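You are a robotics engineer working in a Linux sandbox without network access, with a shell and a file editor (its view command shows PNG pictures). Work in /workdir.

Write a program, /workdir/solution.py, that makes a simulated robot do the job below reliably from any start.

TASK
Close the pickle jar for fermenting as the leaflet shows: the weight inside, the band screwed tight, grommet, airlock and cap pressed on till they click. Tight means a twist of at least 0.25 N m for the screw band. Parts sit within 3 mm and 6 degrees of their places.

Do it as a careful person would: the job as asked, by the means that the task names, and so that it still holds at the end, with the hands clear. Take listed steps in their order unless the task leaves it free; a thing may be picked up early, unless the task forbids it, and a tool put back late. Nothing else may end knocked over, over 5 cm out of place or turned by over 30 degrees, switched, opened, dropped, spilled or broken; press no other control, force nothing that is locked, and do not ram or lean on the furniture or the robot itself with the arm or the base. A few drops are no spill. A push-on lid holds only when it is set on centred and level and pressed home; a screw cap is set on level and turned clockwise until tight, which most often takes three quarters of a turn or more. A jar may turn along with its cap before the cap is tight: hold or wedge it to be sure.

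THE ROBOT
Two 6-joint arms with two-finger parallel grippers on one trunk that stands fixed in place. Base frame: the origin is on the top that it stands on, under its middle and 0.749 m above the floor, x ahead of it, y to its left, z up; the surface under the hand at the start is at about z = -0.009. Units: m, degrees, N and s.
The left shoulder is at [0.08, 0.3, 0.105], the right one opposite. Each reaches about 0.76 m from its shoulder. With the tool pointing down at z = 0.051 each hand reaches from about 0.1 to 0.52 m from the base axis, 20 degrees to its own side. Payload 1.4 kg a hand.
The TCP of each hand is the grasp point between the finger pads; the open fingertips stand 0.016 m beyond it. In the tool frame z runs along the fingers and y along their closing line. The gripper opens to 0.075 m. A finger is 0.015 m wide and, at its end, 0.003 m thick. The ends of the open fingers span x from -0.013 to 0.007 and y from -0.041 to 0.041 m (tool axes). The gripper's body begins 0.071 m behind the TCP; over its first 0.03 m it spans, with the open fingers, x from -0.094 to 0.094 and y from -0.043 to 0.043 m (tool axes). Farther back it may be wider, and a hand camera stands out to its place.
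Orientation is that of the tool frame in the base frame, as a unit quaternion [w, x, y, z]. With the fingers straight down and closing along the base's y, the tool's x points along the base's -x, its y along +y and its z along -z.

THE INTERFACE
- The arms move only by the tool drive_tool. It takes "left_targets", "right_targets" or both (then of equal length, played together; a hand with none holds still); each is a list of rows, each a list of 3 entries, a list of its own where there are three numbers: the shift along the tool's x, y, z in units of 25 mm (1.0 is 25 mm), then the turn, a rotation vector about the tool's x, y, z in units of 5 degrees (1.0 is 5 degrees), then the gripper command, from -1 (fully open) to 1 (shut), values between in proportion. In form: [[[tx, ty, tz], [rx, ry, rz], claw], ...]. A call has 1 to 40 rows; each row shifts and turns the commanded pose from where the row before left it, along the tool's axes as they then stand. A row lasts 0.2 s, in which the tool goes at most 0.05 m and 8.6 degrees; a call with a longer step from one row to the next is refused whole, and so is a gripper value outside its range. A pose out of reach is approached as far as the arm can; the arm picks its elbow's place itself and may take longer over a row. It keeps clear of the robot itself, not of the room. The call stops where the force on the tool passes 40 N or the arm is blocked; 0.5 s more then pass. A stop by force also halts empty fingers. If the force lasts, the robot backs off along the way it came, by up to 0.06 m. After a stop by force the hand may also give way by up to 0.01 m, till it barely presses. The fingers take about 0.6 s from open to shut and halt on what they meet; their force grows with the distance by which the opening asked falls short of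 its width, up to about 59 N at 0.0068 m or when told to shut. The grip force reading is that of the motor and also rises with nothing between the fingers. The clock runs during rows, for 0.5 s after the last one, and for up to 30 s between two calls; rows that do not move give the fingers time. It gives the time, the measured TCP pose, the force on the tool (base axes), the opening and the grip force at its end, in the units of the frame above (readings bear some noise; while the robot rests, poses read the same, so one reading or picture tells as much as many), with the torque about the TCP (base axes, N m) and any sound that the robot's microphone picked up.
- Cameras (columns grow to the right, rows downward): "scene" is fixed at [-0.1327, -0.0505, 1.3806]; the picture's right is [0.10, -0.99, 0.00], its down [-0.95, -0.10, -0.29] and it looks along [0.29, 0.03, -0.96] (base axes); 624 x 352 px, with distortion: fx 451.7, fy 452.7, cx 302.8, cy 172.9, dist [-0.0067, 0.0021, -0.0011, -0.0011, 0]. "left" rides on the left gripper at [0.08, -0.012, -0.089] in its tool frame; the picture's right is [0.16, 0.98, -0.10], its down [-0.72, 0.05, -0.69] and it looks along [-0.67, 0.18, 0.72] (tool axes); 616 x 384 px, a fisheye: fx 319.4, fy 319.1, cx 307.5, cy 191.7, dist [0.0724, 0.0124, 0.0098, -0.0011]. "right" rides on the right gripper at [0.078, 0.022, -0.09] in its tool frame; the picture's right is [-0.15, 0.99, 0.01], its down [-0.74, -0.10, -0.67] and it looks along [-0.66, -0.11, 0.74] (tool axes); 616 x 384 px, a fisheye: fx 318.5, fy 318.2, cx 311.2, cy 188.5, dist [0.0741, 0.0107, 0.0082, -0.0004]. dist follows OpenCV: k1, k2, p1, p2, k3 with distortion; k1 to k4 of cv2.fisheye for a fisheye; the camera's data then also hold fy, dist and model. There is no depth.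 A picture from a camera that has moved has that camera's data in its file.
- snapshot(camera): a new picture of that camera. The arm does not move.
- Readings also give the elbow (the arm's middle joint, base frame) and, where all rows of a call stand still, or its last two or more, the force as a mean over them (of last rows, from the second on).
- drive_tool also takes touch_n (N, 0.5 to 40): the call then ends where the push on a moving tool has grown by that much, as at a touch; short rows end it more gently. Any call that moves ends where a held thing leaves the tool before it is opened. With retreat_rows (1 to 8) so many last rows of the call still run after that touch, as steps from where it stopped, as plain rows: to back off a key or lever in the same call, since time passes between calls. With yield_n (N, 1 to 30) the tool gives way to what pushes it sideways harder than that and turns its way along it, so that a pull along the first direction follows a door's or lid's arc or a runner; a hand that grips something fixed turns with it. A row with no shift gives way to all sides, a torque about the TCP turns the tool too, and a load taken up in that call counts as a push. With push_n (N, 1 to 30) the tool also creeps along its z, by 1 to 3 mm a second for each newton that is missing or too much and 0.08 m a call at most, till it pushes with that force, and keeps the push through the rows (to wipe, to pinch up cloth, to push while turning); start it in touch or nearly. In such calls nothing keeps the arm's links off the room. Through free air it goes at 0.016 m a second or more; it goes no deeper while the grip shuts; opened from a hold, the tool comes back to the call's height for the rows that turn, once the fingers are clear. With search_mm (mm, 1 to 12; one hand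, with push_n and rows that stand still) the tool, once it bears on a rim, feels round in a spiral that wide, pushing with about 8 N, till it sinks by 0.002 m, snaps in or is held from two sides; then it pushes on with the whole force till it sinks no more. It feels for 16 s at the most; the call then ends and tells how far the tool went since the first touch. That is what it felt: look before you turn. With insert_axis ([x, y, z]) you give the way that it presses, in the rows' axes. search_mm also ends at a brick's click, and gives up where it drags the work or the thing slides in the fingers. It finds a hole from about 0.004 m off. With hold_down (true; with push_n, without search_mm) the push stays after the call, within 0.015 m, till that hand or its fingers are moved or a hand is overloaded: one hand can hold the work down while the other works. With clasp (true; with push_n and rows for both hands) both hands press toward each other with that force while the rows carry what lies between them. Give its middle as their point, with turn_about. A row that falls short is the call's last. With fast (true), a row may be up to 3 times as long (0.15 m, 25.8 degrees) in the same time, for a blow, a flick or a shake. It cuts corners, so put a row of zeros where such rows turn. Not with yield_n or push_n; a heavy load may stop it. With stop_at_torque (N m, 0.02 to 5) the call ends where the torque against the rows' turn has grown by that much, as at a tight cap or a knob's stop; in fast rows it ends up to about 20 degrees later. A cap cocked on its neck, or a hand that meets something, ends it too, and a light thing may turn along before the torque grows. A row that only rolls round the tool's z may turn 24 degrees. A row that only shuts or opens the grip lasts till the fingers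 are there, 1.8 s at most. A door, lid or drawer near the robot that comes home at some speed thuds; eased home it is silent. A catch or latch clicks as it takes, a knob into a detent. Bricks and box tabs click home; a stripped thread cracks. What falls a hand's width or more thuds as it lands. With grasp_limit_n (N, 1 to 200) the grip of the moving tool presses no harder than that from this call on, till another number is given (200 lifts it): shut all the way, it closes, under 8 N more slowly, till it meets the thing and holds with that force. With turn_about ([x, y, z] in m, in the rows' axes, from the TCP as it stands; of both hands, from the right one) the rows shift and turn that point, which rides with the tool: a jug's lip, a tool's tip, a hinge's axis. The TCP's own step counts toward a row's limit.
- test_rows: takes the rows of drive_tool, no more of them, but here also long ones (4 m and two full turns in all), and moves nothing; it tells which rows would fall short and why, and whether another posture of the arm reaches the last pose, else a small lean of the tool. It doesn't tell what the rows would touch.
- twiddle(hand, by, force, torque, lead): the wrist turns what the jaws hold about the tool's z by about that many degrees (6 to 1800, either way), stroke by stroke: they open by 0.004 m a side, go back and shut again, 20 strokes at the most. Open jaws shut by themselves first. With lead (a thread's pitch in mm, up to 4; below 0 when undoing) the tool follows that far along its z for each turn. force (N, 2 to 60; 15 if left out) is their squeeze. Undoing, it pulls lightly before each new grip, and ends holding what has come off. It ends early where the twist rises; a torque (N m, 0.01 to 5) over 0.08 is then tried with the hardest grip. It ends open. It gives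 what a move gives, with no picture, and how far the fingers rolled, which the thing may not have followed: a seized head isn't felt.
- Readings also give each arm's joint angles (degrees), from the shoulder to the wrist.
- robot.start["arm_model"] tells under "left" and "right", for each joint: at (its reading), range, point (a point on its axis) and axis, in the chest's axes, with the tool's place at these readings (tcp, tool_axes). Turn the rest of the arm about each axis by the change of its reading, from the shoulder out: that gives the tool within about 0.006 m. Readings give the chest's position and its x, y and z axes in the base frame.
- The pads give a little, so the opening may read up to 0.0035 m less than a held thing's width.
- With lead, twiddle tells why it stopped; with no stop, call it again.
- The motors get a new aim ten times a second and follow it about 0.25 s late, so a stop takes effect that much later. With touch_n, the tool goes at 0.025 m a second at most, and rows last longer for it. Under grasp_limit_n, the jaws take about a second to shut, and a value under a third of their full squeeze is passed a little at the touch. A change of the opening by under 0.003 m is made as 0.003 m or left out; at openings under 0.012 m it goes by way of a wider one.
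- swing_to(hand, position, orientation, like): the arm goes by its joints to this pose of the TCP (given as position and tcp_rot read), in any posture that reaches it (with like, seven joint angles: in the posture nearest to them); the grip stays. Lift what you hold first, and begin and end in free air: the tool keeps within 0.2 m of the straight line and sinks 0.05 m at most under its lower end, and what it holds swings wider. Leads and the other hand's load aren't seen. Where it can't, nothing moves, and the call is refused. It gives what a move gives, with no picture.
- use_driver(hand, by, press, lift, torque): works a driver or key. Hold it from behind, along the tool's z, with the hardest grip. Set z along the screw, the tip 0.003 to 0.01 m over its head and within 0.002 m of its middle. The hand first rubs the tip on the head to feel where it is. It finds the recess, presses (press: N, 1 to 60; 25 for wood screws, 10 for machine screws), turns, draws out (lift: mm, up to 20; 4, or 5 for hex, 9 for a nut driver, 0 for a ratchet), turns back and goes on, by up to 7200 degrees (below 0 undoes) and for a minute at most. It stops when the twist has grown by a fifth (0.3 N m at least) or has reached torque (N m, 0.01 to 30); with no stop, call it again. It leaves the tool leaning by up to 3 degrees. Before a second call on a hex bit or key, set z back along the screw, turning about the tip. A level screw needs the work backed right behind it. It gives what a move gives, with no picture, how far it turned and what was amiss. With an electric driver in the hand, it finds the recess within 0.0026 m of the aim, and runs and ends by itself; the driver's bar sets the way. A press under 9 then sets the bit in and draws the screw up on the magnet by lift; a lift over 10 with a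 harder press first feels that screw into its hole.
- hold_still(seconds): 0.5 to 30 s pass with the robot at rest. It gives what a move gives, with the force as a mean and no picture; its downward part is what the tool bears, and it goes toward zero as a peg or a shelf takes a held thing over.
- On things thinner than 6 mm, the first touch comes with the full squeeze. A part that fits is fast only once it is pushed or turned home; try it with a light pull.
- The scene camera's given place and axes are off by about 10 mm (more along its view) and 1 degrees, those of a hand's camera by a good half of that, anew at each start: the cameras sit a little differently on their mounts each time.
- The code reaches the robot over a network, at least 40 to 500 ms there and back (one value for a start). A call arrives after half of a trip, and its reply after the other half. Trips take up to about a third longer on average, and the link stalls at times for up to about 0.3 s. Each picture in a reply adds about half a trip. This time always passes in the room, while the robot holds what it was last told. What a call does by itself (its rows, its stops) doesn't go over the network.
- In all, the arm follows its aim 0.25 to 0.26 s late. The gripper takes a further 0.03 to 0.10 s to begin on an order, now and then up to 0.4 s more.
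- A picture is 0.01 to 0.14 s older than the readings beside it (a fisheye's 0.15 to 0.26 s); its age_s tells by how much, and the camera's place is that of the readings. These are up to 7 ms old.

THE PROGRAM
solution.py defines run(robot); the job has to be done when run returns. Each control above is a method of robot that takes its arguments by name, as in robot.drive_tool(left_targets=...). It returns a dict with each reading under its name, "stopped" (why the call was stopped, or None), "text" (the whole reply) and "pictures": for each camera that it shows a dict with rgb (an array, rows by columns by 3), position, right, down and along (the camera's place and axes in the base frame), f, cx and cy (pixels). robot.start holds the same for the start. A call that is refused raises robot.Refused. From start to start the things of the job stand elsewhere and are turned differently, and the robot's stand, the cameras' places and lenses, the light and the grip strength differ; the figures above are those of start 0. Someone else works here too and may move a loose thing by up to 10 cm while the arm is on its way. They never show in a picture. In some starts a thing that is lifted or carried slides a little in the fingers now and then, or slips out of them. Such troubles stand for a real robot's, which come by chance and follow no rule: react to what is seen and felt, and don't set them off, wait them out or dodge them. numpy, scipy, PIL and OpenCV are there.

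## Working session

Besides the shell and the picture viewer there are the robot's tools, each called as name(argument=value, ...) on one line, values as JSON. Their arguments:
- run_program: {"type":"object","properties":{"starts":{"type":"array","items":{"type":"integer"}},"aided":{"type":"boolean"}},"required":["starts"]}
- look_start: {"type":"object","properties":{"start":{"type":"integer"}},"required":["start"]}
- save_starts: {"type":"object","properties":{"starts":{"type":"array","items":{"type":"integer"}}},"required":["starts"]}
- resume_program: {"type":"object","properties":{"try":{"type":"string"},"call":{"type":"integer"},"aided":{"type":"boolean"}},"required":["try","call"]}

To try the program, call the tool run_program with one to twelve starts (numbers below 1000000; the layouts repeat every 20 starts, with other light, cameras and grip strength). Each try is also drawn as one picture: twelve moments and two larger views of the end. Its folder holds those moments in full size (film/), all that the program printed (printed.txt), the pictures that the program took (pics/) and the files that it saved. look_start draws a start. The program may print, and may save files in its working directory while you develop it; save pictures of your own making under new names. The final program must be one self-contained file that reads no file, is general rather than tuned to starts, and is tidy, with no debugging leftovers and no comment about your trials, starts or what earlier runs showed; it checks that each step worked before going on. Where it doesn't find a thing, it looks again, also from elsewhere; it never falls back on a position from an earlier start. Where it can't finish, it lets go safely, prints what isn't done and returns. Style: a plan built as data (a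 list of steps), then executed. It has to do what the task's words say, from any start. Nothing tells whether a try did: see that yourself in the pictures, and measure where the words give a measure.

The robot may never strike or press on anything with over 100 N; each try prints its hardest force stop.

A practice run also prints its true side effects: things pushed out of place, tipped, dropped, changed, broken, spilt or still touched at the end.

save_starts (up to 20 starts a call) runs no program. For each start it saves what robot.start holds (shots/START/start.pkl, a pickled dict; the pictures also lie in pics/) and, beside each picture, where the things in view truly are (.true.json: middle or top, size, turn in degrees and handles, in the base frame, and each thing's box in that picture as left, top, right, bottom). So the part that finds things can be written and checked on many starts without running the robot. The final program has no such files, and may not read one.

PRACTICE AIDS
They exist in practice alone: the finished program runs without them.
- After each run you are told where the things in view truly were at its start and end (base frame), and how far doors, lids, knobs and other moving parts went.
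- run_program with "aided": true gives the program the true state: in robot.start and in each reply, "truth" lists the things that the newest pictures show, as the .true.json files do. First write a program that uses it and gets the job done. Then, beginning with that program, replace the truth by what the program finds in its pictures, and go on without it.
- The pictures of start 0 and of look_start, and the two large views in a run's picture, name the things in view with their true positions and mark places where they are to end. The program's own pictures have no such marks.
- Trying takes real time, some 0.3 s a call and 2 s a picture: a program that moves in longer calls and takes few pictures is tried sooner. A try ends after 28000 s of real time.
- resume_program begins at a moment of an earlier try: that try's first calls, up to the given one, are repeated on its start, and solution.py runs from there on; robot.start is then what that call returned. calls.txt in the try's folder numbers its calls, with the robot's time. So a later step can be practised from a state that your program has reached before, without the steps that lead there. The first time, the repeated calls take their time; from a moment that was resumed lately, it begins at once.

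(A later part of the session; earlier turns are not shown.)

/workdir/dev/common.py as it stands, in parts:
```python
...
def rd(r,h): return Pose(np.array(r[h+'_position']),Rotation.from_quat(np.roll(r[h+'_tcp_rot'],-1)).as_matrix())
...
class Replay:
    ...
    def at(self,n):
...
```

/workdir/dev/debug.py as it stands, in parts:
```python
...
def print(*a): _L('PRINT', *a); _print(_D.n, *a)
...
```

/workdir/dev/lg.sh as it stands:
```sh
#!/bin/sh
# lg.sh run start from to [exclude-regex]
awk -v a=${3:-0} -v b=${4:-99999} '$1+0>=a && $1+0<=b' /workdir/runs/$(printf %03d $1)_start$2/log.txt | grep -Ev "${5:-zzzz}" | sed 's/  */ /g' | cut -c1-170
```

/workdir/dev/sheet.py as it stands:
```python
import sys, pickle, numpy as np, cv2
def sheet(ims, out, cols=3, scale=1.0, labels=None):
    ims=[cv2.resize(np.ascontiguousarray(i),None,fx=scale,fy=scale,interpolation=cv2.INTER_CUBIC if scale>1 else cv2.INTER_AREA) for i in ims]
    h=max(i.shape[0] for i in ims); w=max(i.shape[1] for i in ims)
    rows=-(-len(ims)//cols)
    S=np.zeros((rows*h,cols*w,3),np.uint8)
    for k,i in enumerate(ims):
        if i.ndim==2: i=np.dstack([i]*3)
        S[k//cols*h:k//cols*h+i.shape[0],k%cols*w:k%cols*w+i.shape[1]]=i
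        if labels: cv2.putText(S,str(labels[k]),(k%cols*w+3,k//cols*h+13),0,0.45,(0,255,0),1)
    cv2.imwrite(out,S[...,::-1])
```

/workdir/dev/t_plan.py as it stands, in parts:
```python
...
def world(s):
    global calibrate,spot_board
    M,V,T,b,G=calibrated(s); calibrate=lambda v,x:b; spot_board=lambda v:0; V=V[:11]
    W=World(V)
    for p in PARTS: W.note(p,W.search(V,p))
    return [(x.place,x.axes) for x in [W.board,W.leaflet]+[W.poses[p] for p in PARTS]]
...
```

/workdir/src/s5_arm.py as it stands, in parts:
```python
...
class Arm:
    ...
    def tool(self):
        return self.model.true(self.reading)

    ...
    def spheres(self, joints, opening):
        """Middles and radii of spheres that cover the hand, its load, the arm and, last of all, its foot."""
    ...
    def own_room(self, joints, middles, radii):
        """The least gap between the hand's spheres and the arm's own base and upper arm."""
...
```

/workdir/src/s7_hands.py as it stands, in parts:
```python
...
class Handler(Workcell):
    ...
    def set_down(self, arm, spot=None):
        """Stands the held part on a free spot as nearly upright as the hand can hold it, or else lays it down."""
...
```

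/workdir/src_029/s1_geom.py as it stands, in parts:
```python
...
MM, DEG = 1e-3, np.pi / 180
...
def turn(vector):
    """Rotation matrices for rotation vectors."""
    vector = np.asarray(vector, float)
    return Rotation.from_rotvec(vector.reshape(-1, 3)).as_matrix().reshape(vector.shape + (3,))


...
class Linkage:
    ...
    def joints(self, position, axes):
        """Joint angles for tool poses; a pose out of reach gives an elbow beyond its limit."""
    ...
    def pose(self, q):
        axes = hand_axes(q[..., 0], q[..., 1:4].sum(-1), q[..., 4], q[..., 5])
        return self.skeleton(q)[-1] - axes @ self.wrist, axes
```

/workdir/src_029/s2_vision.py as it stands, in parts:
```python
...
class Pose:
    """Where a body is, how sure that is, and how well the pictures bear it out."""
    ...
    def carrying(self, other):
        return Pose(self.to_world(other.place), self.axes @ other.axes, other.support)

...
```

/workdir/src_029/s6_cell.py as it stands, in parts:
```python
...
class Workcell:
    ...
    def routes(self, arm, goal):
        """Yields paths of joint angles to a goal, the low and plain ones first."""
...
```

```bash
cd /workdir; cat src/s4_world.py
```

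```text
# ---------------------------------------------------------------- the things of the job

# In the tool's axes: the middle of the fingers' ends, and their lowest corner when the hand is pitched.
PINCH, FINGERTIP = np.array([(0, 0, 11), (6, 0, 17)]) * MM
PINCH_HEIGHT = 7.5 * MM


@dataclass(frozen=True)
class Grip:
    """How a part is held. tip is the fingertips' height over its foot, offset their distance from its axis."""
    tip: float
    width: float
    opening: float
    force: float
    offset: float = 0.0

    @property
    def height(self):
        return self.tip + PINCH_HEIGHT

    @property
    def play(self):
        """How far the part is likely to tilt across and about the fingers' closing line, and about its axis."""
        return np.array([3 if self.offset else 0.4, 0.7, 0.1]) * DEG


@dataclass(eq=False)
class Part:
    """A part: colour is its range of redness, blueness and lightness; it can lie at the inclinations rests."""
    name: str
    shape: Turned
    colour: list
    rests: tuple
    grip: Grip
    seat: float = 0.0
    proof: float = 0.3

    def likeness(self, views, pose):
        """The share of the part that shows its colour in the views, if it is at a pose. Undersides may be darker."""
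        colour = self.colour - np.outer(UP, [0.6, 0]) * (pose.axis[2] < -0.5)
        core = [view.project(pose.to_world(self.shape.core)) for view in views]
        shown = np.array([sample(view.clear, pixels) for view, pixels in zip(views, core)])
        alike = np.array([view.likeness(pixels, colour) for view, pixels in zip(views, core)])
        return (shown * alike).sum() / (shown.sum() + 1)


JAR = Part('jar', Turned.from_millimetres(
    [(0, 0), (39, 0), (39, 82), (22, 100), (0, 100)], [(22.5, 100), (42.2, 82), (42, 1.5)],
    [(27.2, 108, 27.2, 124), (42, 8, 42.3, 82), (39, 82, 22.5, 100), (42.2, 82, 26, 106), (39.1, 8, 39.1, 82)]),
    [(-0.15, 0.12), (-0.9, -0.24), (-0.9, 0.4)], (0,), Grip(0.106, 0.054, 0.075, 200), proof=0.13)
WEIGHT = Part('glass weight', Turned.from_millimetres(
    [(0, 0), (21.3, 0), (21.3, 10), (7, 10), (7, 23), (0, 23)], [(21.3, 10), (21.1, 0.4), (6.9, 23.2), (7, 10.5)],
    [(21.4, 0, 21.4, 10), (7, 10, 7, 23)]),
    [(-0.32, -0.09), (-0.2, 0.06), (-0.6, 0.4)], (0, 138), Grip(0.013, 0.014, 0.034, 30), seat=0.098, proof=0.14)
RING = Part('sealing ring', Turned.from_millimetres(
    [(20.1, 0), (23, 0), (23, 5), (27.1, 5), (27.1, 8), (20.1, 8)],
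    [(27.1, 8), (20.1, 8), (27.1, 5), (20.1, 0), (23, 0)], [(27.1, 5, 27.1, 8)]),
    [(0.25, 1.5), (-1.1, 0.5), (-0.7, 0.7)], (0, 180), Grip(0.0035, 0.007, 0.024, 14, 0.0236), seat=0.119)
LID = Part('vented lid', Turned.from_millimetres(
    [(6.9, 6), (16.5, 6), (16.5, 0), (19.2, 0), (19.2, 6), (27.1, 6), (27.1, 9), (6.9, 9)],
    [(27.1, 9), (6.9, 9), (27.1, 6), (6.9, 6), (19.2, 0), (16.5, 0)], [(27.1, 6, 27.1, 9)]),
    [(-0.18, 0.08), (-0.08, 0.28), (-0.15, 1.2)], (0, 180), Grip(0.005, 0.054, 0.074, 16), seat=0.121)
BAND = Part('screw band', Turned.from_millimetres(
    [(28, 0), (30.7, 0), (30.4, 20), (22.1, 20), (22.1, 17.5), (28, 17.5)],
    [(30.3, 20), (22.1, 20), (22.1, 17.5), (30.7, 0), (28, 0)], [(30.8, 0, 30.8, 20)]),
    [(0.03, 0.55), (-2.8, -0.3), (-0.9, 0.7)], (0, 90, 180), Grip(0.007, 0.061, 0.075, 200), seat=0.112)
GROMMET = Part('grommet', Turned.from_millimetres(
    [(4.5, 0), (6.1, 0), (6.1, 6), (10.6, 6), (10.6, 14), (4.5, 14)],
    [(10.6, 14), (10.6, 6.3), (6.1, 0), (4.5, 14), (4.5, 0)], [(10.6, 6, 10.6, 14), (6.1, 0, 6.1, 6)]),
    [(-0.2, 0.2), (-0.25, 0.3), (-3.0, -0.6)], (0, 52, 90, 180), Grip(0.0085, 0.022, 0.042, 12), seat=0.124, proof=0.22)
AIRLOCK = Part('airlock', Turned.from_millimetres(
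    [(0, 13.5), (15, 13.5), (15.6, 59), (13.8, 59), (13.8, 58), (0, 58)],
    [(16, 59), (13, 58.6), (16, 13.3), (4.2, 0)], [(16, 13, 16, 59), (4.2, 0, 4.2, 13)]),
    [(-0.11, 0.05), (-0.06, 0.2), (-0.55, 0.3)], (0, 90, 180), Grip(0.028, 0.032, 0.054, 40), seat=0.125, proof=0.14)
FLOAT = Part('airlock float', Turned.from_millimetres(
    [(0, 27), (7.5, 27), (7.5, 0), (10.4, 0), (10.4, 30), (0, 30)], [(10.4, 30), (10.3, 0), (7.5, 0)],
    [(10.3, 0, 10.4, 30)]),
    [(-2.2, -0.12), (0.18, 1.4), (-1.5, 0.6)], (0, 90, 180), Grip(0.022, 0.021, 0.042, 15), seat=0.149, proof=0.2)
CAP = Part('airlock cap', Turned.from_millimetres(
    [(0, 9), (16.5, 9), (16.5, 0), (19.3, 0), (19.3, 12), (0, 12)], [(19.3, 12), (19.1, 0), (16.5, 0), (16.5, 9)],
    [(19.2, 0, 19.3, 12)]),
    [(0.3, 3.0), (-1.8, 1.6), (-0.9, 0.7)], (0, 90, 180), Grip(0.004, 0.039, 0.060, 30), seat=0.175)
PARTS = [JAR, BAND, LID, RING, CAP, FLOAT, WEIGHT, GROMMET, AIRLOCK]

SOCKET, SOCKET_SIZE = np.array([0.12, 0.05, 0.0]), np.array([0.016, 0.016, 0.017])
LEAFLET_FACE = np.array([(-0.21, 0, 0.004), (0.21, 0, 0.004), (0.21, 0.149, 0.267), (-0.21, 0.149, 0.267)])
LEAFLET_BOX, LEAFLET_NORMAL = np.array([0.21, 0.097, 0.267]), np.array([0, -0.866, 0.5])
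# The robot's fixed pieces as boxes (middle, half size): the plate under each arm, and the camera's mast.
FOOT_PLATE = np.array([0.04, 0.104, 0.021])
MAST = np.array([[(0, 0, 0), (0.056, 0.033, 0.045)], [(0, 0, 0), (0.033, 0.056, 0.045)],
                 [(0, 0, 0), (0.042, 0.038, 0.1)], [(-0.013, 0, 0.12), (0.026, 0.018, 0.02)],
                 [(-0.031, 0, 0.17), (0.03, 0.018, 0.03)], [(-0.097, 0, 0.35), (0.074, 0.018, 0.15)]])


def stack(parts):
    """One body made of parts in their places on the jar."""
    return Turned([section + [0, part.seat] for part in parts for section in part.shape.sections],
                  np.vstack([part.shape.rims + [0, part.seat] for part in parts]),
                  np.vstack([part.shape.walls + [0, part.seat] for part in parts]))


def spot_leaflet(views, board):
    """The pose of the leaflet, which stands on the table behind the board."""
    face = Wire(list(zip(LEAFLET_FACE, np.roll(LEAFLET_FACE, 1, 0))), 0.02)
    places = board.to_world(grid(spread(0.45, 0.008), np.arange(0.12, 0.35, 0.008), [0])) * FLAT
    views = [copy(view) for view in views]
    for view in views:
        width = 0.006 / view.pixel_size(view.eye * FLAT)
        view.soft_grain = blurred(view.grain, width) - blurred(view.grain, 3 * width)
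    found = [pose for axes in about(UP, spread(14, 2) * DEG) @ board.axes
             for pose in best_shifts(views, face, Pose((board.place - BOARD_SIZE) * UP, axes), places, 2)]
    return best_of(fit(views, face, pose, [0.02, 0.02, MM], [1e-3, 1e-3, 3 * DEG], (8, 5, 3, 2))
                   for pose in sorted(found, key=lambda pose: -pose.support)[:8])


class World:
    """What is known of the table: board, leaflet, where the parts are and which of them are on the jar."""

    def __init__(self, views, arms):
        self.board = calibrate(views, spot_board(views))
        self.fixtures = [(arm.model.stand.to_world(arm.model.linkage.base), FOOT_PLATE) for arm in arms] + list(MAST)
        for view in views:
            anchor(view, self.board)
        balance_colours(views, self.board)
        self.table = self.board.place[2] - BOARD_SIZE[2]
        self.leaflet = spot_leaflet(views, self.board)
        self.poses, self.fitted = {}, []

    def note(self, part, pose, strictness=1.0):
        """Keeps a pose of a part if the pictures bear it out, and tells whether they do."""
        if pose.support > strictness * part.proof:
            self.poses[part] = pose
        return self.poses.get(part) is pose

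    def beyond_board(self, points):
        return box_distance(self.board.to_own(points)[..., :2], BOARD_SIZE[:2] / 2)

    def odds(self, points):
        """How likely it is that a part has strayed as far from the board as these points, from 0 to 1."""
        return 1 / (1 + (np.maximum(0, self.beyond_board(points)) / 0.2) ** 3)

    def ground(self, points):
        return self.table + BOARD_SIZE[2] * (self.beyond_board(points) < 0)

    def shape(self, part):
        """The shape of a part; the jar's includes what has been fitted to it."""
        return stack([JAR] + self.fitted) if part is JAR else part.shape

    def seat_shape(self, *added):
        """What shows best where the next part has to go: the parts that close the jar, or else the jar."""
        parts = self.fitted + list(added)
        if len(parts) > 1:
            return stack(parts[1:])
        return Turned(stack([JAR] + parts).sections, JAR.shape.rims, JAR.shape.walls)

    def seat_proof(self):
        return 0.25 if RING in self.fitted else JAR.proof

    def on_jar(self, point):
        if JAR not in self.poses:
            return False
        offset = point - self.poses[JAR].place
        return norm(offset * FLAT) < 0.035 and offset[2] > 0.08

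    def lies_on_jar(self, part):
        return part in self.poses and self.on_jar(self.poses[part].place)

    def room(self, points, radii, ignore=(), low=False):
        """The least gap between sets of spheres and the things on the table. Those that are low may skim the ground."""
        on_board, on_leaflet = self.board.to_own(points), self.leaflet.to_own(points)
        heights = np.array([on_board[..., 2], points[..., 2] - self.table]) - radii
        over_board, over_table = np.where(low, 3 * (heights + 2 * MM), heights)
        ground = np.minimum(over_table, np.maximum(over_board, self.beyond_board(points) - radii - 2 * MM))
        leaflet = np.maximum(box_distance(on_leaflet - LEAFLET_BOX * LEFT, LEAFLET_BOX), on_leaflet @ LEAFLET_NORMAL)
        neighbours = np.maximum(WORK_AREA[1, 1] - abs(points[..., 1]), points[..., 2] - LEAFLET_BOX[2])
        wall = 2 * LEAFLET_BOX[1] - on_leaflet[..., 1]
        gaps = [leaflet - 8 * MM, neighbours, wall - 0.015, box_distance(on_board - SOCKET, SOCKET_SIZE)]
        gaps += [box_distance(points - middle, half) for middle, half in self.fixtures]
        gaps += [self.shape(part).distance(pose.to_own(points)) for part, pose in self.poses.items()
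                 if part not in ignore]
        return np.minimum(np.min(gaps, 0) - radii, ground).min(-1)

    def standing(self, point):
        """The pose of what stands upright on the ground under a point."""
        return upright(point * FLAT + self.ground(point) * UP)

    def resting(self, shape, spot, axis):
        """The pose of a shape that is lowered on to the ground with its middle over a spot."""
        pose = Pose(spot - shape.middle * axis, frame(axis))
        hull = pose.to_world(shape.hull)
        hull = np.vstack([hull, (hull + np.roll(hull, 4, 0)) / 2, (hull + np.roll(hull, 6, 0)) / 2])
        return Pose(pose.place + (self.ground(hull) - hull[:, 2]).max() * UP, pose.axes)

    def ways_to_rest(self, part, spot):
        """Poses in which a part could lie with its middle near a spot, the upright one first."""
        if part is AIRLOCK and norm(self.board.to_own(spot)[:2] - SOCKET[:2]) < 0.015:
            return [upright(self.board.to_world(SOCKET) + 4 * MM * UP)]
        if part is not JAR and self.on_jar(spot):
            return [Pose(spot - part.shape.middle * axis, frame(axis)) for axis in inclined((0, 8, 17, 30), 30)]
        axes = inclined(part.rests, 15)
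        if abs(self.beyond_board(spot)) < part.shape.radius + 5 * MM:
            out = unit(self.beyond_board(spot + MM * np.eye(3)) - self.beyond_board(spot))
            tipped = about(np.cross(UP, out), np.arange(0, 60, 8) * DEG)
            axes = np.vstack([axes] + [tipped @ axis for axis in axes if abs(axis[2]) > 0.99])
        return [self.standing(spot)] + [self.resting(part.shape, spot, axis) for axis in axes[1:]]

    def charted(self, views, chart, height, measure):
        """A map of what measure makes of each view's pixels, for the points at a height over the ground."""
        points = chart.points + along(blurred(self.ground(chart.points), 3) + height, UP)
        total, weight = 0, 0.3
        for view in views:
            shown = view.sees(points) * np.minimum(1, MM / view.pixel_size(points))
            total, weight = total + along(shown, np.atleast_3d(measure(view, view.project(points)))), weight + shown
        return along(1 / weight, total)

    def likely_spots(self, views, part):
        """Places where a part was, and where the views show a patch of its colour and size, or its top rim."""
        chart, shape = Chart(2 * MM), part.shape
        offsets = chart.offsets(shape.radius + 0.014)
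        reach, (rim_radius, rim_height) = norm(offsets), shape.rims[0]
        inside = (reach < shape.radius) & (reach > shape.sections[0][:, 0].min() - 3 * MM)
        outside = (reach > shape.radius + 4 * MM) & (reach < shape.radius + 0.014)
        rim, doubled = abs(reach - rim_radius) < 2 * MM, np.pi - 2 * bearing(offsets)

        def alike(view, pixels):
            return view.likeness(pixels, part.colour)

        def alike_and_odd(view, pixels):
            return alike(view, pixels) * oddness_of(sample(view.image, pixels))

        low = min(rim_height, 0.015)
        colour = self.charted(views, chart, rim_height if part in (JAR, AIRLOCK) else low, alike)
        grain = self.charted(views, chart, rim_height, lambda view, pixels: grain_of(sample(view.image, pixels)))
        patch = filtered(colour, inside / inside.sum())
        circle = sum(filtered(grain[..., i], rim * wave(doubled)) for i, wave in enumerate((np.cos, np.sin)))
        maps = [circle * patch, patch - filtered(colour, outside / outside.sum()), circle]
        maps += [filtered(self.charted(views, chart, low, alike_and_odd), inside)] if part is not JAR else []
        spots = [self.board.to_world(SOCKET) * FLAT] if part is AIRLOCK else []
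        spots += [self.poses[part].at(shape.middle) * FLAT] if part in self.poses else []
        for scores in maps:
            spots += [spot for spot, _ in chart.peaks(scores * self.odds(chart.points), 2, 2 * shape.radius)
                      if all(norm(spot - other) > 6 * MM for other in spots)]
        return spots

    def match(self, views, part, guesses, reach, benefit=0.0):
        """The best fit of a part near any of the guesses, of which the first is the likeliest.

        Its support counts both edges and colour; benefit is the share of it that a wrong colour leaves.
        """
        shape, middle = self.shape(part), guesses[0].at(part.shape.middle)
        views = [view for view in views if view.sees(guesses[0].to_world(shape.core)).mean() > 0.4]
        views = sorted(views, key=lambda view: view.pixel_size(middle))[:5]
        if not views:
            return Pose(guesses[0].place, guesses[0].axes)
        steps = spread(reach, max(reach / 9, 2 * views[0].pixel_size(middle)))
        shifts = grid(steps, steps, [-3 * MM, 0, 3 * MM])
        first, *others = (best_shifts(views, shape, guess, shifts, 1)[0] for guess in guesses)
        wide = round(np.clip(2 * MM / views[0].pixel_size(middle), 3, 5))
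        found = [fit(views, shape, first, [2 * MM, 2 * MM, MM], 3 * DEG, (3, 2, 2), shape.middle)]
        found += [fit(views, shape, start, 3 * MM, 7 * DEG, (wide, wide - 1, 2, 2, 2), shape.middle)
                  for start in sorted(others, key=lambda pose: -pose.support)[:6]]
        for pose in found:
            pose.support *= min(1, benefit + 1.5 * part.likeness(views, pose))
            pose.support *= 1 if pose is found[0] else 0.8 + 0.12 * max(0, pose.axis[2])
        return max(found, key=lambda pose: pose.support * extent(views, shape, pose) ** 0.5)

    def right_way_round(self, views, part, pose, expected):
        """A pose or its end-for-end twin, whichever explains the views better; in doubt, the expected way up."""
        if part in (JAR, WEIGHT) or self.on_jar(pose.place) or part is AIRLOCK and pose.axis[2] > 0.7:
            return pose
        shape = part.shape
        twin = pose.turned(about(pose.axes[:, 0], np.pi), pose.at(shape.walls[0, :, 1].mean()))
        twin = fit(views, shape, twin, 3 * MM, 3 * DEG, (3, 2, 2), shape.middle)
        twin.support = pose.support

        def merit(each):
            shade = hollowness(views, shape, each) if part in (FLOAT, CAP) else 0
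            hover = abs(self.resting(shape, each.at(shape.middle), each.axis).place - each.place)[2]
            return evidence(views, shape, each) + 120 * shade - 50 * shape.radius * hover / MM + each.axis @ expected

        return max(pose, twin, key=merit)

    def search(self, views, part):
        """The best match of a part anywhere on the table that other things do not hide."""
        others = [pose.to_world(self.shape(other).hull) for other, pose in self.poses.items() if other is not part]
        views = [view.without(*others) for view in views]
        fixed = [self.leaflet.to_world(LEAFLET_FACE)] + [middle + half * CUBE for middle, half in self.fixtures]
        open_views = [view.without(*fixed, *view.arms) for view in views]
        found = [self.match(views, part, self.ways_to_rest(part, spot), 0.012)
                 for spot in self.likely_spots(open_views, part)]
        rough = max(found, key=lambda pose: pose.support * self.odds(pose.place))
        fine = self.match(views, part, self.ways_to_rest(part, rough.at(part.shape.middle) * FLAT), 6 * MM)
        return self.right_way_round(views, part, best_of([rough, fine]), 3 * UP)
```

```bash
cd /workdir/dev; cat > t_r284.py <<'E'
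from common import *
R=Replay(34,284); print([l['n'] for l in R.looks if l['n']>480])
n=max(l['n'] for l in R.looks if l['n']<=496)
R.at(n); J=R.job; a=J.arms[0]; o=J.arms[1]
print(a.load, np.degrees(a.joints), np.degrees(o.joints), a.tool.place)
def trav(arm,goal):
    print('goal',np.degrees(goal), arm.model.pose(goal).place)
    ends=np.array([arm.joints,goal]); print('end rooms',J.room(arm,ends))
    for path in J.routes(arm,goal):
        room=J.room(arm,path); i=room.argmin(); q=path[i:i+1]
        m,r=arm.spheres(q,arm.width)
        others,orad=o.spheres(o.joints,o.width)
        print(len(path),'min %.1f'%(room.min()*1000),'at',np.degrees(path[i]).round(),arm.model.pose(path[i]).place,'things %.1f'%(1000*J.world.room(m[:,:-1],r[:-1])[0]),'own %.1f'%(1000*arm.own_room(q,m,r)[0]),'other %.1f'%(1000*(((cdist(m[0],others)-orad).min(1)-r).min()-J.berth)))
    raise SystemExit
J.travel=trav
J.set_down(a)
E
python t_r284.py
```

```text
[481, 486, 496]
Part(name='airlock float', shape=<common.Turned object at 0x7f9fc1b41590>, colour=[(-2.2, -0.12), (0.18, 1.4), (-1.5, 0.6)], rests=(0, 90, 180), grip=Grip(tip=0.022, width=0.021, opening=0.042, force=15, offset=0.0), seat=0.149, proof=0.2) [-150.06   47.78  -59.95   -6.41   16.43   30.17] [-44.63 114.24 -78.46  -1.01  -0.44  -0.07] [-0.19  0.07  0.04]
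goal [  -0.32   98.84 -131.5    89.74   -0.39   -4.33] [0.42 0.3  0.05]
end rooms [0.03 0.01]
37 min -58.8 at [-126.   56.  -72.    9.   14.   25.] [-0.08 -0.01  0.03] things -58.8 own 122.6 other 165.6
39 min -59.8 at [-122.   61.  -74.   11.   13.   24.] [-0.06 -0.02  0.04] things -59.8 own 123.4 other 141.8
41 min -39.1 at [-110.   83. -101.   19.   12.   21.] [0.03 0.05 0.05] things -39.1 own 76.4 other 151.1
47 min -41.2 at [ -45.  133. -136.   37.    5.    6.] [0.21 0.19 0.06] things 14.8 own -41.2 other 322.6
41 min -58.8 at [-108.   70.  -80.   18.   12.   21.] [ 0.   -0.04  0.07] things -58.8 own 128.5 other 72.5
44 min -45.2 at [-105.   87.  -99.   16.   11.   20.] [0.05 0.05 0.08] things -45.2 own 73.0 other 143.0
49 min -40.8 at [ -35.  137. -134.   36.    4.    4.] [0.22 0.21 0.08] things 33.7 own -40.8 other 342.8
43 min -62.5 at [-125.   70.  -72.    7.   14.   24.] [-0.08 -0.01  0.1 ] things -62.5 own 115.3 other 139.6
45 min -39.9 at [-109.   90.  -95.   12.   12.   21.] [0.03 0.05 0.1 ] things -39.9 own 73.7 other 138.5
51 min -35.3 at [ -20.  144. -133.   36.    2.    0.] [0.25 0.24 0.11] things 39.2 own -35.3 other 382.8
45 min -62.8 at [-117.   77.  -74.   10.   13.   22.] [-0.04 -0.02  0.13] things -62.8 own 118.4 other 89.7
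47 min -45.7 at [-119.   91.  -90.    6.   13.   23.] [-0.01  0.06  0.13] things -45.7 own 77.0 other 149.5
52 min -25.0 at [ -11.  147. -130.   36.    1.   -2.] [0.26 0.27 0.13] things 39.2 own -25.0 other 407.9
47 min -62.3 at [-117.   80.  -72.    8.   13.   22.] [-0.04 -0.02  0.16] things -62.3 own 117.0 other 82.8
48 min -44.2 at [-123.   94.  -87.    3.   13.   24.] [-0.02  0.06  0.16] things -44.2 own 79.4 other 149.9
53 min -10.8 at [  -0.  149. -127.   35.   -0.   -4.] [0.26 0.3  0.16] things 39.2 own -10.8 other 416.0
49 min -62.9 at [-108.   86.  -73.   11.   12.   21.] [ 0.01 -0.03  0.18] things -62.9 own 121.7 other 60.6
49 min -44.2 at [-123.   98.  -84.    2.   13.   24.] [-0.02  0.06  0.19] things -44.2 own 82.0 other 142.0
54 min 2.7 at [-150.   77.  -60.   -6.   16.   30.] [-0.18  0.08  0.2 ] things 2.7 own 98.8 other 225.4
51 min -57.8 at [-112.   87.  -69.    7.   12.   22.] [-0.02 -0.03  0.21] things -57.8 own 119.0 other 56.1
50 min -40.1 at [-122.  102.  -82.    2.   13.   24.] [-0.02  0.06  0.22] things -40.1 own 85.4 other 139.3
55 min 1.0 at [-150.   80.  -58.   -7.   16.   30.] [-0.18  0.08  0.22] things 1.0 own 98.4 other 218.5
53 min -49.5 at [-108.   90.  -67.    8.   12.   21.] [ 0.01 -0.03  0.24] things -49.5 own 122.1 other 58.8
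51 min -31.3 at [-121.  105.  -78.    1.   13.   24.] [-0.02  0.06  0.24] things -31.3 own 88.8 other 142.0
56 min 1.1 at [-150.   80.  -57.   -6.   16.   30.] [-0.18  0.08  0.23] things 1.1 own 100.5 other 217.7
56 min -46.9 at [-129.   89.  -58.   -0.   14.   25.] [-0.09  0.01  0.27] things -46.9 own 110.6 other 123.0
55 min -18.6 at [-121.  107.  -75.    0.   13.   24.] [-0.01  0.06  0.27] things -18.6 own 93.1 other 153.5
58 min 1.4 at [-150.   79.  -54.   -7.   17.   30.] [-0.19  0.07  0.23] things 1.4 own 100.0 other 216.7
58 min -46.5 at [-133.   90.  -53.   -3.   15.   26.] [-0.11  0.03  0.3 ] things -46.5 own 107.2 other 147.0
56 min -7.8 at [-120.  109.  -70.   -0.   13.   23.] [-0.01  0.06  0.3 ] things -7.8 own 96.8 other 166.3
60 min 1.5 at [-150.   81.  -51.   -7.   17.   30.] [-0.19  0.07  0.26] things 1.5 own 99.5 other 213.8
61 min -46.4 at [-121.   92.  -52.    1.   13.   23.] [-0.05 -0.    0.32] things -46.4 own 114.3 other 115.1
59 min 1.4 at [-150.   81.  -50.   -6.   17.   30.] [-0.19  0.07  0.27] things 1.4 own 101.8 other 213.4
82 min -59.7 at [-113.   68.  -66.   -2.   12.   22.] [-0.01 -0.02  0.12] things -59.7 own 95.8 other 77.9
53 min -57.9 at [-124.   56.  -60.   -2.   14.   24.] [-0.08 -0.02  0.08] things -57.9 own 104.6 other 136.8
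53 min -61.5 at [-121.   61.  -63.   -2.   13.   23.] [-0.06 -0.02  0.1 ] things -61.5 own 99.8 other 115.6
55 min -62.7 at [-113.   67.  -64.   -3.   12.   22.] [-0.01 -0.02  0.13] things -62.7 own 94.9 other 74.2
55 min -55.7 at [-124.   56.  -59.   -3.   14.   24.] [-0.09 -0.02  0.08] things -55.7 own 102.7 other 134.4
56 min -60.2 at [-122.   60.  -61.   -3.   13.   24.] [-0.07 -0.02  0.1 ] things -60.2 own 98.3 other 118.6
58 min -61.4 at [-118.   64.  -61.   -4.   13.   23.] [-0.04 -0.02  0.12] things -61.4 own 94.0 other 94.9
58 min -55.0 at [-107.   59.  -54.   -2.   12.   20.] [ 0.   -0.07  0.12] things -55.0 own 102.6 other 28.6
59 min -58.7 at [-122.   59.  -59.   -5.   13.   24.] [-0.07 -0.02  0.1 ] things -58.7 own 96.6 other 121.2
60 min -63.0 at [-122.   61.  -59.   -6.   13.   24.] [-0.07 -0.02  0.11] things -63.0 own 93.0 other 116.2
40 min -60.6 at [-121.   60.  -73.   10.   14.   24.] [-0.06 -0.02  0.04] things -60.6 own 121.7 other 138.6
40 min -61.2 at [-116.   65.  -76.   13.   13.   23.] [-0.04 -0.03  0.06] things -61.2 own 124.4 other 110.4
43 min -44.4 at [-115.   83.  -97.   14.   13.   23.] [0.01 0.05 0.07] things -44.4 own 77.6 other 155.3
48 min -40.5 at [ -36.  138. -135.   37.    4.    3.] [0.22 0.21 0.08] things 30.3 own -40.5 other 342.8
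43 min -55.9 at [-124.   68.  -72.    7.   14.   25.] [-0.08 -0.01  0.09] things -55.9 own 116.7 other 140.2
46 min -43.7 at [-115.   84.  -93.    9.   13.   23.] [0.01 0.05 0.09] things -43.7 own 76.3 other 147.5
51 min -38.2 at [ -26.  142. -134.   37.    3.    1.] [0.24 0.23 0.09] things 39.2 own -38.2 other 368.1
45 min -60.4 at [-120.   73.  -73.    8.   14.   24.] [-0.06 -0.02  0.12] things -60.4 own 117.2 other 113.2
47 min -41.5 at [-129.   84.  -87.    2.   15.   26.] [-0.04  0.07  0.12] things -41.5 own 79.3 other 186.5
52 min -29.9 at [ -17.  145. -131.   36.    2.   -1.] [0.25 0.26 0.12] things 39.2 own -29.9 other 392.8
47 min -62.7 at [-112.   79.  -75.   11.   13.   22.] [-0.01 -0.03  0.14] things -62.7 own 120.3 other 68.4
47 min -44.3 at [-117.   93.  -89.    5.   13.   23.] [-0.    0.05  0.15] things -44.3 own 78.2 other 143.2
54 min -17.2 at [  -6.  148. -128.   36.    1.   -4.] [0.26 0.28 0.15] things 39.2 own -17.2 other 417.9
49 min -61.7 at [-112.   83.  -73.   10.   13.   22.] [-0.01 -0.03  0.17] things -61.7 own 120.2 other 65.2
49 min -46.9 at [-128.   95.  -84.    0.   14.   26.] [-0.04  0.07  0.18] things -46.9 own 82.0 other 158.8
55 min -3.5 at [-149.   80.  -66.   -7.   17.   31.] [-0.16  0.08  0.19] things -3.5 own 96.2 other 223.3
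51 min -59.3 at [-108.   86.  -71.   10.   12.   21.] [ 0.01 -0.03  0.2 ] things -59.3 own 121.7 other 55.9
50 min -46.7 at [-122.  100.  -83.    2.   14.   24.] [-0.02  0.06  0.2 ] things -46.7 own 84.3 other 136.9
56 min -3.9 at [-149.   79.  -59.   -7.   17.   31.] [-0.17  0.07  0.21] things -3.9 own 99.1 other 216.3
53 min -53.8 at [-112.   88.  -67.    7.   13.   22.] [-0.01 -0.03  0.23] things -53.8 own 120.3 other 55.5
52 min -35.7 at [-122.  104.  -80.    1.   14.   24.] [-0.02  0.06  0.23] things -35.7 own 88.0 other 139.8
57 min -3.5 at [-149.   78.  -58.   -6.   17.   31.] [-0.18  0.07  0.22] things -3.5 own 100.7 other 215.2
56 min -46.6 at [-120.   89.  -61.    3.   14.   24.] [-0.05 -0.01  0.26] things -46.6 own 115.3 other 79.4
54 min -26.4 at [-120.  106.  -76.    0.   14.   24.] [-0.01  0.06  0.26] things -26.4 own 91.4 other 145.7
60 min -3.3 at [-149.   81.  -55.   -7.   17.   31.] [-0.18  0.07  0.24] things -3.3 own 100.4 other 210.2
58 min -46.7 at [-120.   91.  -58.    2.   14.   24.] [-0.05 -0.01  0.28] things -46.7 own 116.5 other 90.6
56 min -13.9 at [-119.  108.  -73.    0.   14.   24.] [-0.01  0.06  0.28] things -13.9 own 95.9 other 158.6
61 min -3.8 at [-149.   81.  -54.   -6.   17.   31.] [-0.18  0.07  0.25] things -3.8 own 102.3 other 209.7
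60 min -46.5 at [-100.   93.  -57.    6.   11.   19.] [ 0.05 -0.03  0.31] things -46.5 own 125.1 other 86.5
58 min -4.0 at [-149.   80.  -51.   -7.   17.   31.] [-0.19  0.07  0.25] things -4.0 own 101.6 other 209.4
61 min -4.0 at [-149.   80.  -51.   -7.   17.   31.] [-0.19  0.07  0.25] things -4.0 own 101.6 other 209.4
64 min -46.8 at [-128.   92.  -47.   -2.   15.   26.] [-0.09  0.02  0.34] things -46.8 own 108.8 other 148.1
62 min -3.6 at [-149.   79.  -49.   -7.   17.   31.] [-0.19  0.06  0.26] things -3.6 own 101.0 other 208.8
84 min -55.2 at [-111.   70.  -65.   -3.   13.   22.] [-0.   -0.02  0.14] things -55.2 own 93.8 other 70.3
55 min -58.4 at [-123.   58.  -59.   -3.   14.   25.] [-0.08 -0.02  0.09] things -58.4 own 102.3 other 125.3
55 min -62.3 at [-120.   63.  -62.   -3.   13.   24.] [-0.05 -0.02  0.11] things -62.3 own 97.6 other 106.0
58 min -59.2 at [-112.   68.  -63.   -4.   13.   22.] [-0.01 -0.02  0.14] things -59.2 own 92.7 other 70.3
58 min -57.5 at [-124.   57.  -57.   -4.   14.   25.] [-0.08 -0.02  0.09] things -57.5 own 99.9 other 126.3
58 min -62.1 at [-120.   62.  -60.   -5.   14.   24.] [-0.06 -0.02  0.11] things -62.1 own 95.9 other 108.6
60 min -62.7 at [-112.   67.  -60.   -6.   13.   22.] [-0.01 -0.03  0.14] things -62.7 own 91.0 other 65.6
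```

```bash
cd /workdir/dev; ./lg.sh 34 285 505 530 '^ *[0-9]+ +[lr] n[0-9]|sight |blend|lower \(|twist|head pan' | cut -c1-260 | head -50; echo; ./lg.sh 34 297 95 175 '^ *[0-9]+ +[lr] n[0-9]|blend|lower \(|twist|head pan' | cut -c1-220 | head -80
```

```text
 507 LOWERED 0.4 T(0 0 2) t1
 508 hold airlock (1.4 -0.3 -1.1) ax(-21.4 0.3)
 515 ! drive_tool {'heard': 'snap'}
 515 LOWERED -2.6 T(0 0 1) t0
 515 let_go
 518 === put the float into the airlock t=1065.3
 518 present
 518 take
 518 grip left cost 6.6 q(-27 50 -54 -5 -27 114) pitch 28
 518 grip right cost inf q(56 30 -18 -7 -37 84) pitch 36
 520 ! drive_tool {'left hand out of reach, approached as far as the arm can': 'row 16 (row 16: joint 4 at its end (1 is at the shoulder); short by 0.021 m and 5.0 degree
 521 PRINT Setback: the arm was stopped on its way.
 521 recover
 521 present
 521 take
 521 grip left cost 8.7 q(-23 61 -74 20 -38 84) pitch 38
 521 grip right cost inf q(56 30 -18 -7 -37 84) pitch 36
 521 rearrange
 521 take
 521 grip left cost 2.5 q(-27 59 -68 10 -1 -98) pitch 0
 521 grip right cost inf q(32 49 -68 34 37 111) pitch 40
 525 note airlock float True s0.78 (402 74 23) t0.9 T(407 73 25) t0
 525 weigh 10.5 -> (401.5 73.1 10.1)
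 525 grip left cost 3.6 q(-28 59 -68 9 -0 -99) pitch 0

 95 inspect
 96 watch right True q(55 81 -64 5 3 -4) d0.19
 97 sight views_of_top ['r'] r42 s0.38 d(0.1 1.6 3.9) ax(0.3 0.1) sd(0.6 0.6 1.3)
 97 sight inspect ['r'] r39 s0.34 d(-0.4 2.4 -7.1) ax(1.4 0.6) sd(0.8 0.9 1.6)
 97 like 0.98
 98 watch left True q(-47 130 -98 9 -9 10) d0.33
 99 sight views_of_top ['l'] r42 s0.39 d(5.7 -13.3 0.5) ax(0.1 -0.0) sd(1.3 1.7 1.4)
 99 sight inspect ['l'] r39 s0.29 d(-1.9 2.0 -6.1) ax(-1.0 1.5) sd(1.9 2.6 1.7)
 99 like 0.95
 99 INSPECT glass weight True me(-0.4 0.4 0.0) t1.2 T(-2 2 -1) t0
 99 === lay the sealing ring on the rim t=235.2
 99 present
 99 take
 99 grip left cost 3.6 q(-3 102 -128 34 -21 -29) pitch 10
 99 grip right cost inf q(75 14 0 -39 6 -105) pitch 10
 102 note sealing ring True s0.67 (234 220 7) t24.9 T(235 223 6) t25
 102 grip left cost 4.7 q(-5 104 -129 36 -20 -23) pitch 10
 113 sight check_hold ['l'] r27 s0.64 d(2.9 0.3 -0.4) ax(-0.5 23.2) sd(0.9 0.3 1.7)
 113 hold sealing ring (-1.6 23.2 0.1) ax(-10.1 -0.3)
 113 PRINT Setback: INJECTED travel<present<put_in<lay_in<carry_out<run<run<<module>.
 113 recover
 113 present
 115 sight check_hold ['l'] r27 s0.71 d(0.6 -0.3 -0.6) ax(-0.1 0.5) sd(1.0 0.6 1.5)
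 115 hold sealing ring (-1.7 23.2 0.2) ax(-10.2 -0.5)
 115 sight sight_seat ['l'] r42 s0.42 d(2.6 -2.9 -0.3) ax(0.3 -0.4) sd(0.6 0.4 1.3)
 115 SEAT sealing ring own mid(-3.1 2.7 32.4) t0.5 T(-2 1 33) t1
 117 watch right True q(53 135 -97 8 6 -4) d0.35
 121 sight check_hold ['l'] r27 s0.73 d(0.8 -0.6 -0.9) ax(0.3 0.2) sd(1.0 0.6 1.5)
 121 hold sealing ring (-1.9 23.3 0.4) ax(-10.0 -0.3)
 121 sight sight_seat ['l'] r42 s0.49 d(0.0 0.9 3.1) ax(0.1 0.1) sd(0.6 0.4 1.2)
 121 SEAT sealing ring own mid(0.2 -0.7 8.9) t0.3 T(1 -1 12) t1
 122 sight sight_gap ['r'] r42 s0.25 d(2.7 4.5 -3.1) ax(-0.0 -0.1) sd(1.4 1.7 1.4)
 122 sight sight_gap ['r'] r27 s0.48 d(0.2 2.5 -1.1) ax(1.1 0.4) sd(2.4 3.0 1.7)
 122 SEAT sealing ring side mid(0.5 2.8 10.8) t0.3 T(1 -1 12) t1
 122 PRESENTED sealing ring l p10 me(-1.3 0.3 11.5) T(1 -1 12) t1
 130 LOWERED -0.9 T(2 1 3) t5
 131 sight check_hold ['l'] r27 s0.75 d(0.0 -0.0 2.5) ax(-5.8 0.1) sd(1.0 0.6 1.5)
 131 hold sealing ring (-1.8 22.8 -0.8) ax(-6.1 -4.7)
 131 let_go
 134 inspect
 135 watch left True q(-53 76 -57 -1 -2 7) d0.19
 136 sight views_of_top ['l'] r27 s0.52 d(-3.4 2.9 4.8) ax(-0.7 -0.1) sd(0.9 1.0 1.7)
 136 sight inspect ['l'] r39 s0.73 d(1.3 -1.5 -2.1) ax(-5.5 -1.4) sd(0.6 0.7 1.4)
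 136 like 0.96
 137 watch right True q(52 132 -98 12 7 -5) d0.33
 138 sight views_of_top ['r'] r27 s0.58 d(-0.7 3.4 4.2) ax(-0.3 -0.0) sd(2.2 2.7 1.6)
 138 sight inspect ['r'] r39 s0.75 d(1.5 2.1 -1.8) ax(-5.8 -1.7) sd(1.7 2.2 1.4)
 138 like 0.95
 138 INSPECT sealing ring False me(0.7 0.2 -0.5) t5.8 T(1 1 2) t6
 138 PRINT Setback: the sealing ring is not in its place.
 138 recover
 138 inspect
 139 watch left True q(-53 76 -57 -1 -2 7) d0.19
 140 sight views_of_top ['l'] r27 s0.52 d(-3.3 2.8 4.7) ax(-0.7 -0.0) sd(0.9 1.0 1.7)
 140 sight inspect ['l'] r39 s0.73 d(1.3 -1.5 -2.0) ax(-5.6 -1.3) sd(0.6 0.7 1.4)
 140 like 0.97
 141 watch right True q(52 132 -98 12 7 -5) d0.33
 142 sight views_of_top ['r'] r27 s0.58 d(-0.7 3.5 4.2) ax(-0.3 -0.0) sd(2.2 2.7 1.6)
 142 sight inspect ['r'] r39 s0.76 d(1.5 2.1 -1.8) ax(-5.8 -1.7) sd(1.7 2.1 1.4)
 142 like 0.90
 142 INSPECT sealing ring False me(0.8 0.2 -0.4) t5.9 T(1 1 2) t6
 142 present
 142 take
 142 grip left cost 2.3 q(-59 70 -61 5 5 3) pitch 12
 142 grip right cost 1.9 q(60 74 -66 10 -2 -1) pitch 10
 142 PRINT Setback: INJECTED park<make_way<grasp<take<fetch<present<put_in<lay_in<carry_out<run<run.
 142 recover
 142 inspect
 143 watch left True q(-53 76 -57 -1 -2 7) d0.19
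 144 sight views_of_top ['l'] r27 s0.51 d(-3.2 2.8 4.6) ax(-0.7 -0.1) sd(0.9 1.0 1.7)
 144 sight inspect ['l'] r39 s0.72 d(1.2 -1.4 -1.9) ax(-5.5 -1.3) sd(0.6 0.7 1.4)
 144 like 0.96
 145 watch right True q(52 132 -98 12 7 -5) d0.33
 146 sight views_of_top ['r'] r27 s0.58 d(-0.7 3.6 4.2) ax(-0.3 -0.0) sd(2.2 2.7 1.6)
 146 sight inspect ['r'] r39 s0.75 d(1.4 1.9 -1.6) ax(-5.9 -1.7) sd(1.7 2.1 1.4)
 146 like 0.95
 146 INSPECT sealing ring False me(0.8 0.3 -0.4) t5.9 T(1 1 2) t6
 146 present
 146 take
 146 grip left cost 2.3 q(-59 70 -61 5 5 3) pitch 12
```

```bash
cd /workdir/dev; cat > t_r285.py <<'E'
from common import *
R=Replay(34,285)
for n in range(517,523):
    c=R.rec[n]; print(n,c[0],{k:(len(v) if isinstance(v,list) else v) for k,v in c[1].items()})
    r=c[2]
    for k in r:
        if k not in('pictures','text','truth') and not k.startswith(('right','chest')): print('    ',k,r[k])
n=max(l['n'] for l in R.looks if l['n']<=520); R.at(n); a=R.job.arms[0]
P=rd(R.rec[519][2],'left') if 'left_position' in R.rec[519][2] else rd(R.rec[518][2],'left')
for row in R.rec[520][1]['left_targets']:
    P=P.carrying(Pose(np.array(row[0])*.025,turn(np.array(row[1])*5*DEG)))
    print(P.place,np.degrees(a.model.linkage.joints(P.place,P.axes)).round())
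print(np.degrees(a.model.limits))
E
python t_r285.py; cat ../src/s1_geom.py | sed -n 95,165p
```

```text
517 drive_tool {'right_targets': 8}
     stopped None
     time_s 1063.3
     left_position [0.1852, 0.1352, 0.2515]
     left_tcp_rot [0.342, 0.38, 0.848, -0.14]
     left_force [0.6, -0.6, 0.6]
     left_mean force [0.72, -0.25, 0.83]
     left_moment [0.02, 0.01, -0.04]
     left_gripper_width 0.075
     left_gripper_force 0.0
     left_joint angles [57.6, -36.1, 0.0, 106.6, 66.6, 97.6, 6.4]
     left_elbow [-0.0129, 0.414, 0.318]
518 drive_tool {'right_targets': 5}
     stopped None
     time_s 1065.3
     left_position [0.1852, 0.1352, 0.2515]
     left_tcp_rot [0.342, 0.38, 0.848, -0.14]
     left_force [1.0, -0.7, 0.8]
     left_mean force [0.62, 0.06, 1.05]
     left_moment [0.03, 0.01, -0.04]
     left_gripper_width 0.075
     left_gripper_force 0.0
     left_joint angles [57.6, -36.1, 0.0, 106.6, 66.6, 97.6, 6.4]
     left_elbow [-0.0129, 0.414, 0.318]
519 drive_tool {'right_targets': 32}
     stopped None
     time_s 1073.5
     left_position [0.1852, 0.1352, 0.2515]
     left_tcp_rot [0.342, 0.38, 0.848, -0.14]
     left_force [0.9, -0.4, 0.5]
     left_mean force [0.33, -0.41, 0.97]
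     left_moment [0.03, 0.03, -0.01]
     left_gripper_width 0.075
     left_gripper_force 0.0
     left_joint angles [57.6, -36.1, 0.0, 106.7, 66.6, 97.6, 6.4]
     left_elbow [-0.0129, 0.414, 0.318]
520 drive_tool {'left_targets': 20}
     stopped None
     time_s 1077.8
     left_position [0.3914, 0.085, 0.1402]
     left_tcp_rot [0.089, 0.874, 0.453, -0.15]
     left_force [-5.2, 3.4, -2.7]
     left_moment [0.04, -0.01, 0.06]
     left_gripper_width 0.0437
     left_gripper_force 0.1
     left_joint angles [30.6, 28.4, 0.0, 64.4, 87.7, 69.8, -94.7]
     left_elbow [0.185, 0.2259, 0.3371]
     left hand out of reach, approached as far as the arm can row 16 (row 16: joint 4 at its end (1 is at the shoulder); short by 0.021 m and 5.0 degrees)
     left joints allow a turn about the tool's z of [20.0, 0.0]
521 drive_tool {'left_targets': 6}
     stopped None
     time_s 1079.9
     left_position [0.344, 0.0886, 0.1829]
     left_tcp_rot [0.109, 0.817, 0.557, -0.105]
     left_force [4.1, -2.2, 3.3]
     left_moment [0.03, 0.05, -0.05]
     left_gripper_width 0.0437
     left_gripper_force 0.0
     left_joint angles [36.0, 15.1, 0.0, 73.0, 84.0, 74.5, -74.4]
     left_elbow [0.132, 0.248, 0.3599]
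     left joints allow a turn about the tool's z of [40.0, -200.0]
522 swing_to {'hand': 'left', 'position': 3, 'orientation': 4}
     stopped None
     time_s 1083.9
     left_position [0.3438, 0.0886, 0.1828]
     left_tcp_rot [0.109, 0.817, 0.557, -0.106]
     left_force [-3.7, 2.9, -2.1]
     left_moment [0.0, 0.05, 0.0]
     left_gripper_width 0.0437
     left_gripper_force 0.0
     left_joint angles [36.0, 15.1, 0.0, 73.1, 83.9, 74.4, -74.4]
     left_elbow [0.132, 0.248, 0.3599]
[0.19 0.13 0.25] [-56. 124. -91.   9.   6.  -3.]
[0.2  0.13 0.25] [-56. 122. -90.   8.   5.   1.]
[0.21 0.13 0.25] [-54. 117. -87.   6.   3.   8.]
[0.22 0.12 0.25] [-52. 112. -84.   5.   1.  16.]
[0.23 0.12 0.24] [-50. 108. -81.   3.  -1.  23.]
[0.25 0.11 0.24] [-48. 103. -78.   2.  -3.  30.]
[0.26 0.11 0.23] [-46.  98. -75.   0.  -5.  37.]
[0.28 0.1  0.23] [-44.  94. -72.  -1.  -7.  45.]
[0.3  0.1  0.22] [-42.  89. -68.  -3.  -9.  52.]
[0.31 0.1  0.21] [-40.  84. -65.  -4. -11.  59.]
[0.33 0.09 0.2 ] [-38.  80. -62.  -6. -13.  66.]
[0.34 0.09 0.18] [-36.  75. -59.  -8. -15.  74.]
[0.36 0.09 0.17] [-34.  70. -56.  -9. -17.  81.]
[0.38 0.09 0.16] [-33.  66. -53. -11. -19.  88.]
[0.39 0.08 0.14] [-31.  61. -50. -12. -21.  95.]
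[0.4  0.08 0.12] [-29.  56. -47. -14. -23. 103.]
[0.42 0.08 0.11] [-27.  52. -44. -15. -25. 110.]
[0.43 0.09 0.09] [-25.  47. -41. -17. -27. 117.]
[0.43 0.09 0.09] [-25.  47. -41. -17. -27. 117.]
[0.43 0.09 0.09] [-25.  47. -41. -17. -27. 117.]
[[-172.    -25.27 -160.21  -10.6   -86.31 -113.25]
 [ 146.73  177.01  -12.    163.22   87.    117.  ]]


def inclined(slopes, step):
    """Directions that are so many degrees off the vertical, toward headings that are step degrees apart."""
    return np.vstack([np.cos(slope * DEG) * UP + np.sin(slope * DEG) * heading(np.arange(0, 360, step) * DEG)
                      if slope % 180 else np.cos(slope * DEG) * UP for slope in slopes])


def box_distance(points, half):
    """Signed distance to a box around the origin."""
    beyond = abs(points) - half
    return norm(np.maximum(beyond, 0)) + np.minimum(beyond.max(-1), 0)


def hand_axes(yaw, pitch, lean=0.0, roll=0.0):
    """Tool axes for fingers that point down, pitched toward the heading yaw and leant sideways."""
    return (about(UP, yaw) @ about(-LEFT, pitch) @ about(AHEAD, lean)
            @ np.diag([-1.0, 1.0, -1.0]) @ about(UP, roll))


class Linkage:
    """Closed-form kinematics of an arm: base yaw, three pitch joints, wrist lean and roll."""

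    def __init__(self, model, chest):
        used = [0, 1, 3, 4, 5, 6]
        points, axes = np.array(model['point'])[used] + chest, np.array(model['axis'])[used]
        tcp, tool = np.array(model['tcp']) + chest, squared_up(np.array(model['tool_axes']).T)
        wrist = points[5] + axes[5] * dot(points[4] - points[5], axes[5])
        self.base = points[0] * FLAT
        plane = np.array([unit((wrist - self.base) * FLAT), UP]).T
        chain = (np.vstack([points[1:4], wrist]) - self.base) @ plane
        self.shoulder, self.lengths = chain[0], norm(np.diff(chain, axis=0))
        self.wrist = (wrist - tcp) @ tool
        q = self.joints(tcp, tool)
        inward = -heading(q[0] + np.pi / 2)
        own_axes = np.array([UP, inward, inward, inward, np.cross(inward, tool[:, 2]), tool[:, 2]])
        travel = np.radians(np.array(model['range']) - np.array(model['at'])[:, None])[used]
        self.limits = np.sort(q[:, None] + np.sign(dot(own_axes, axes))[:, None] * travel) + [DEG, -DEG]
        self.limits[2, 1] = min(self.limits[2, 1], -12 * DEG)

    def joints(self, position, axes):
        """Joint angles for tool poses; a pose out of reach gives an elbow beyond its limit."""
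        upper, fore, link = self.lengths
        wrist = position + axes @ self.wrist - self.base
        yaw = bearing(wrist)
        local = about(UP, -yaw) @ axes
        pitch = np.arctan2(local[..., 0, 2], -local[..., 2, 2])
        out = norm(wrist * FLAT) - link * np.sin(pitch) - self.shoulder[0]
        up = wrist[..., 2] + link * np.cos(pitch) - self.shoulder[1]
        stretch = (out ** 2 + up ** 2 - upper ** 2 - fore ** 2) / (2 * upper * fore)
        elbow = -np.arccos(np.clip(stretch, -1, 1))
        shoulder = np.arctan2(up, out) - np.arctan2(fore * np.sin(elbow), upper + fore * np.cos(elbow))
        return np.stack([yaw, shoulder, elbow, pitch - shoulder - elbow,
                         np.arcsin(np.clip(local[..., 1, 2], -1, 1)),
                         np.arctan2(local[..., 1, 0], local[..., 1, 1])], -1)

    def skeleton(self, q):
        """Places of shoulder, elbow, wrist pitch joint and wrist centre."""
        out = heading(q[..., 0])
        slopes = np.cumsum(q[..., 1:4], -1) - [0, 0, np.pi / 2]
        points = [self.base + self.shoulder[0] * out + self.shoulder[1] * UP]
        for i, length in enumerate(self.lengths):
            points.append(points[-1] + length * (along(np.cos(slopes[..., i]), out)
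                                                 + along(np.sin(slopes[..., i]), UP)))
        return points

    def pose(self, q):
        axes = hand_axes(q[..., 0], q[..., 1:4].sum(-1), q[..., 4], q[..., 5])
        return self.skeleton(q)[-1] - axes @ self.wrist, axes
```

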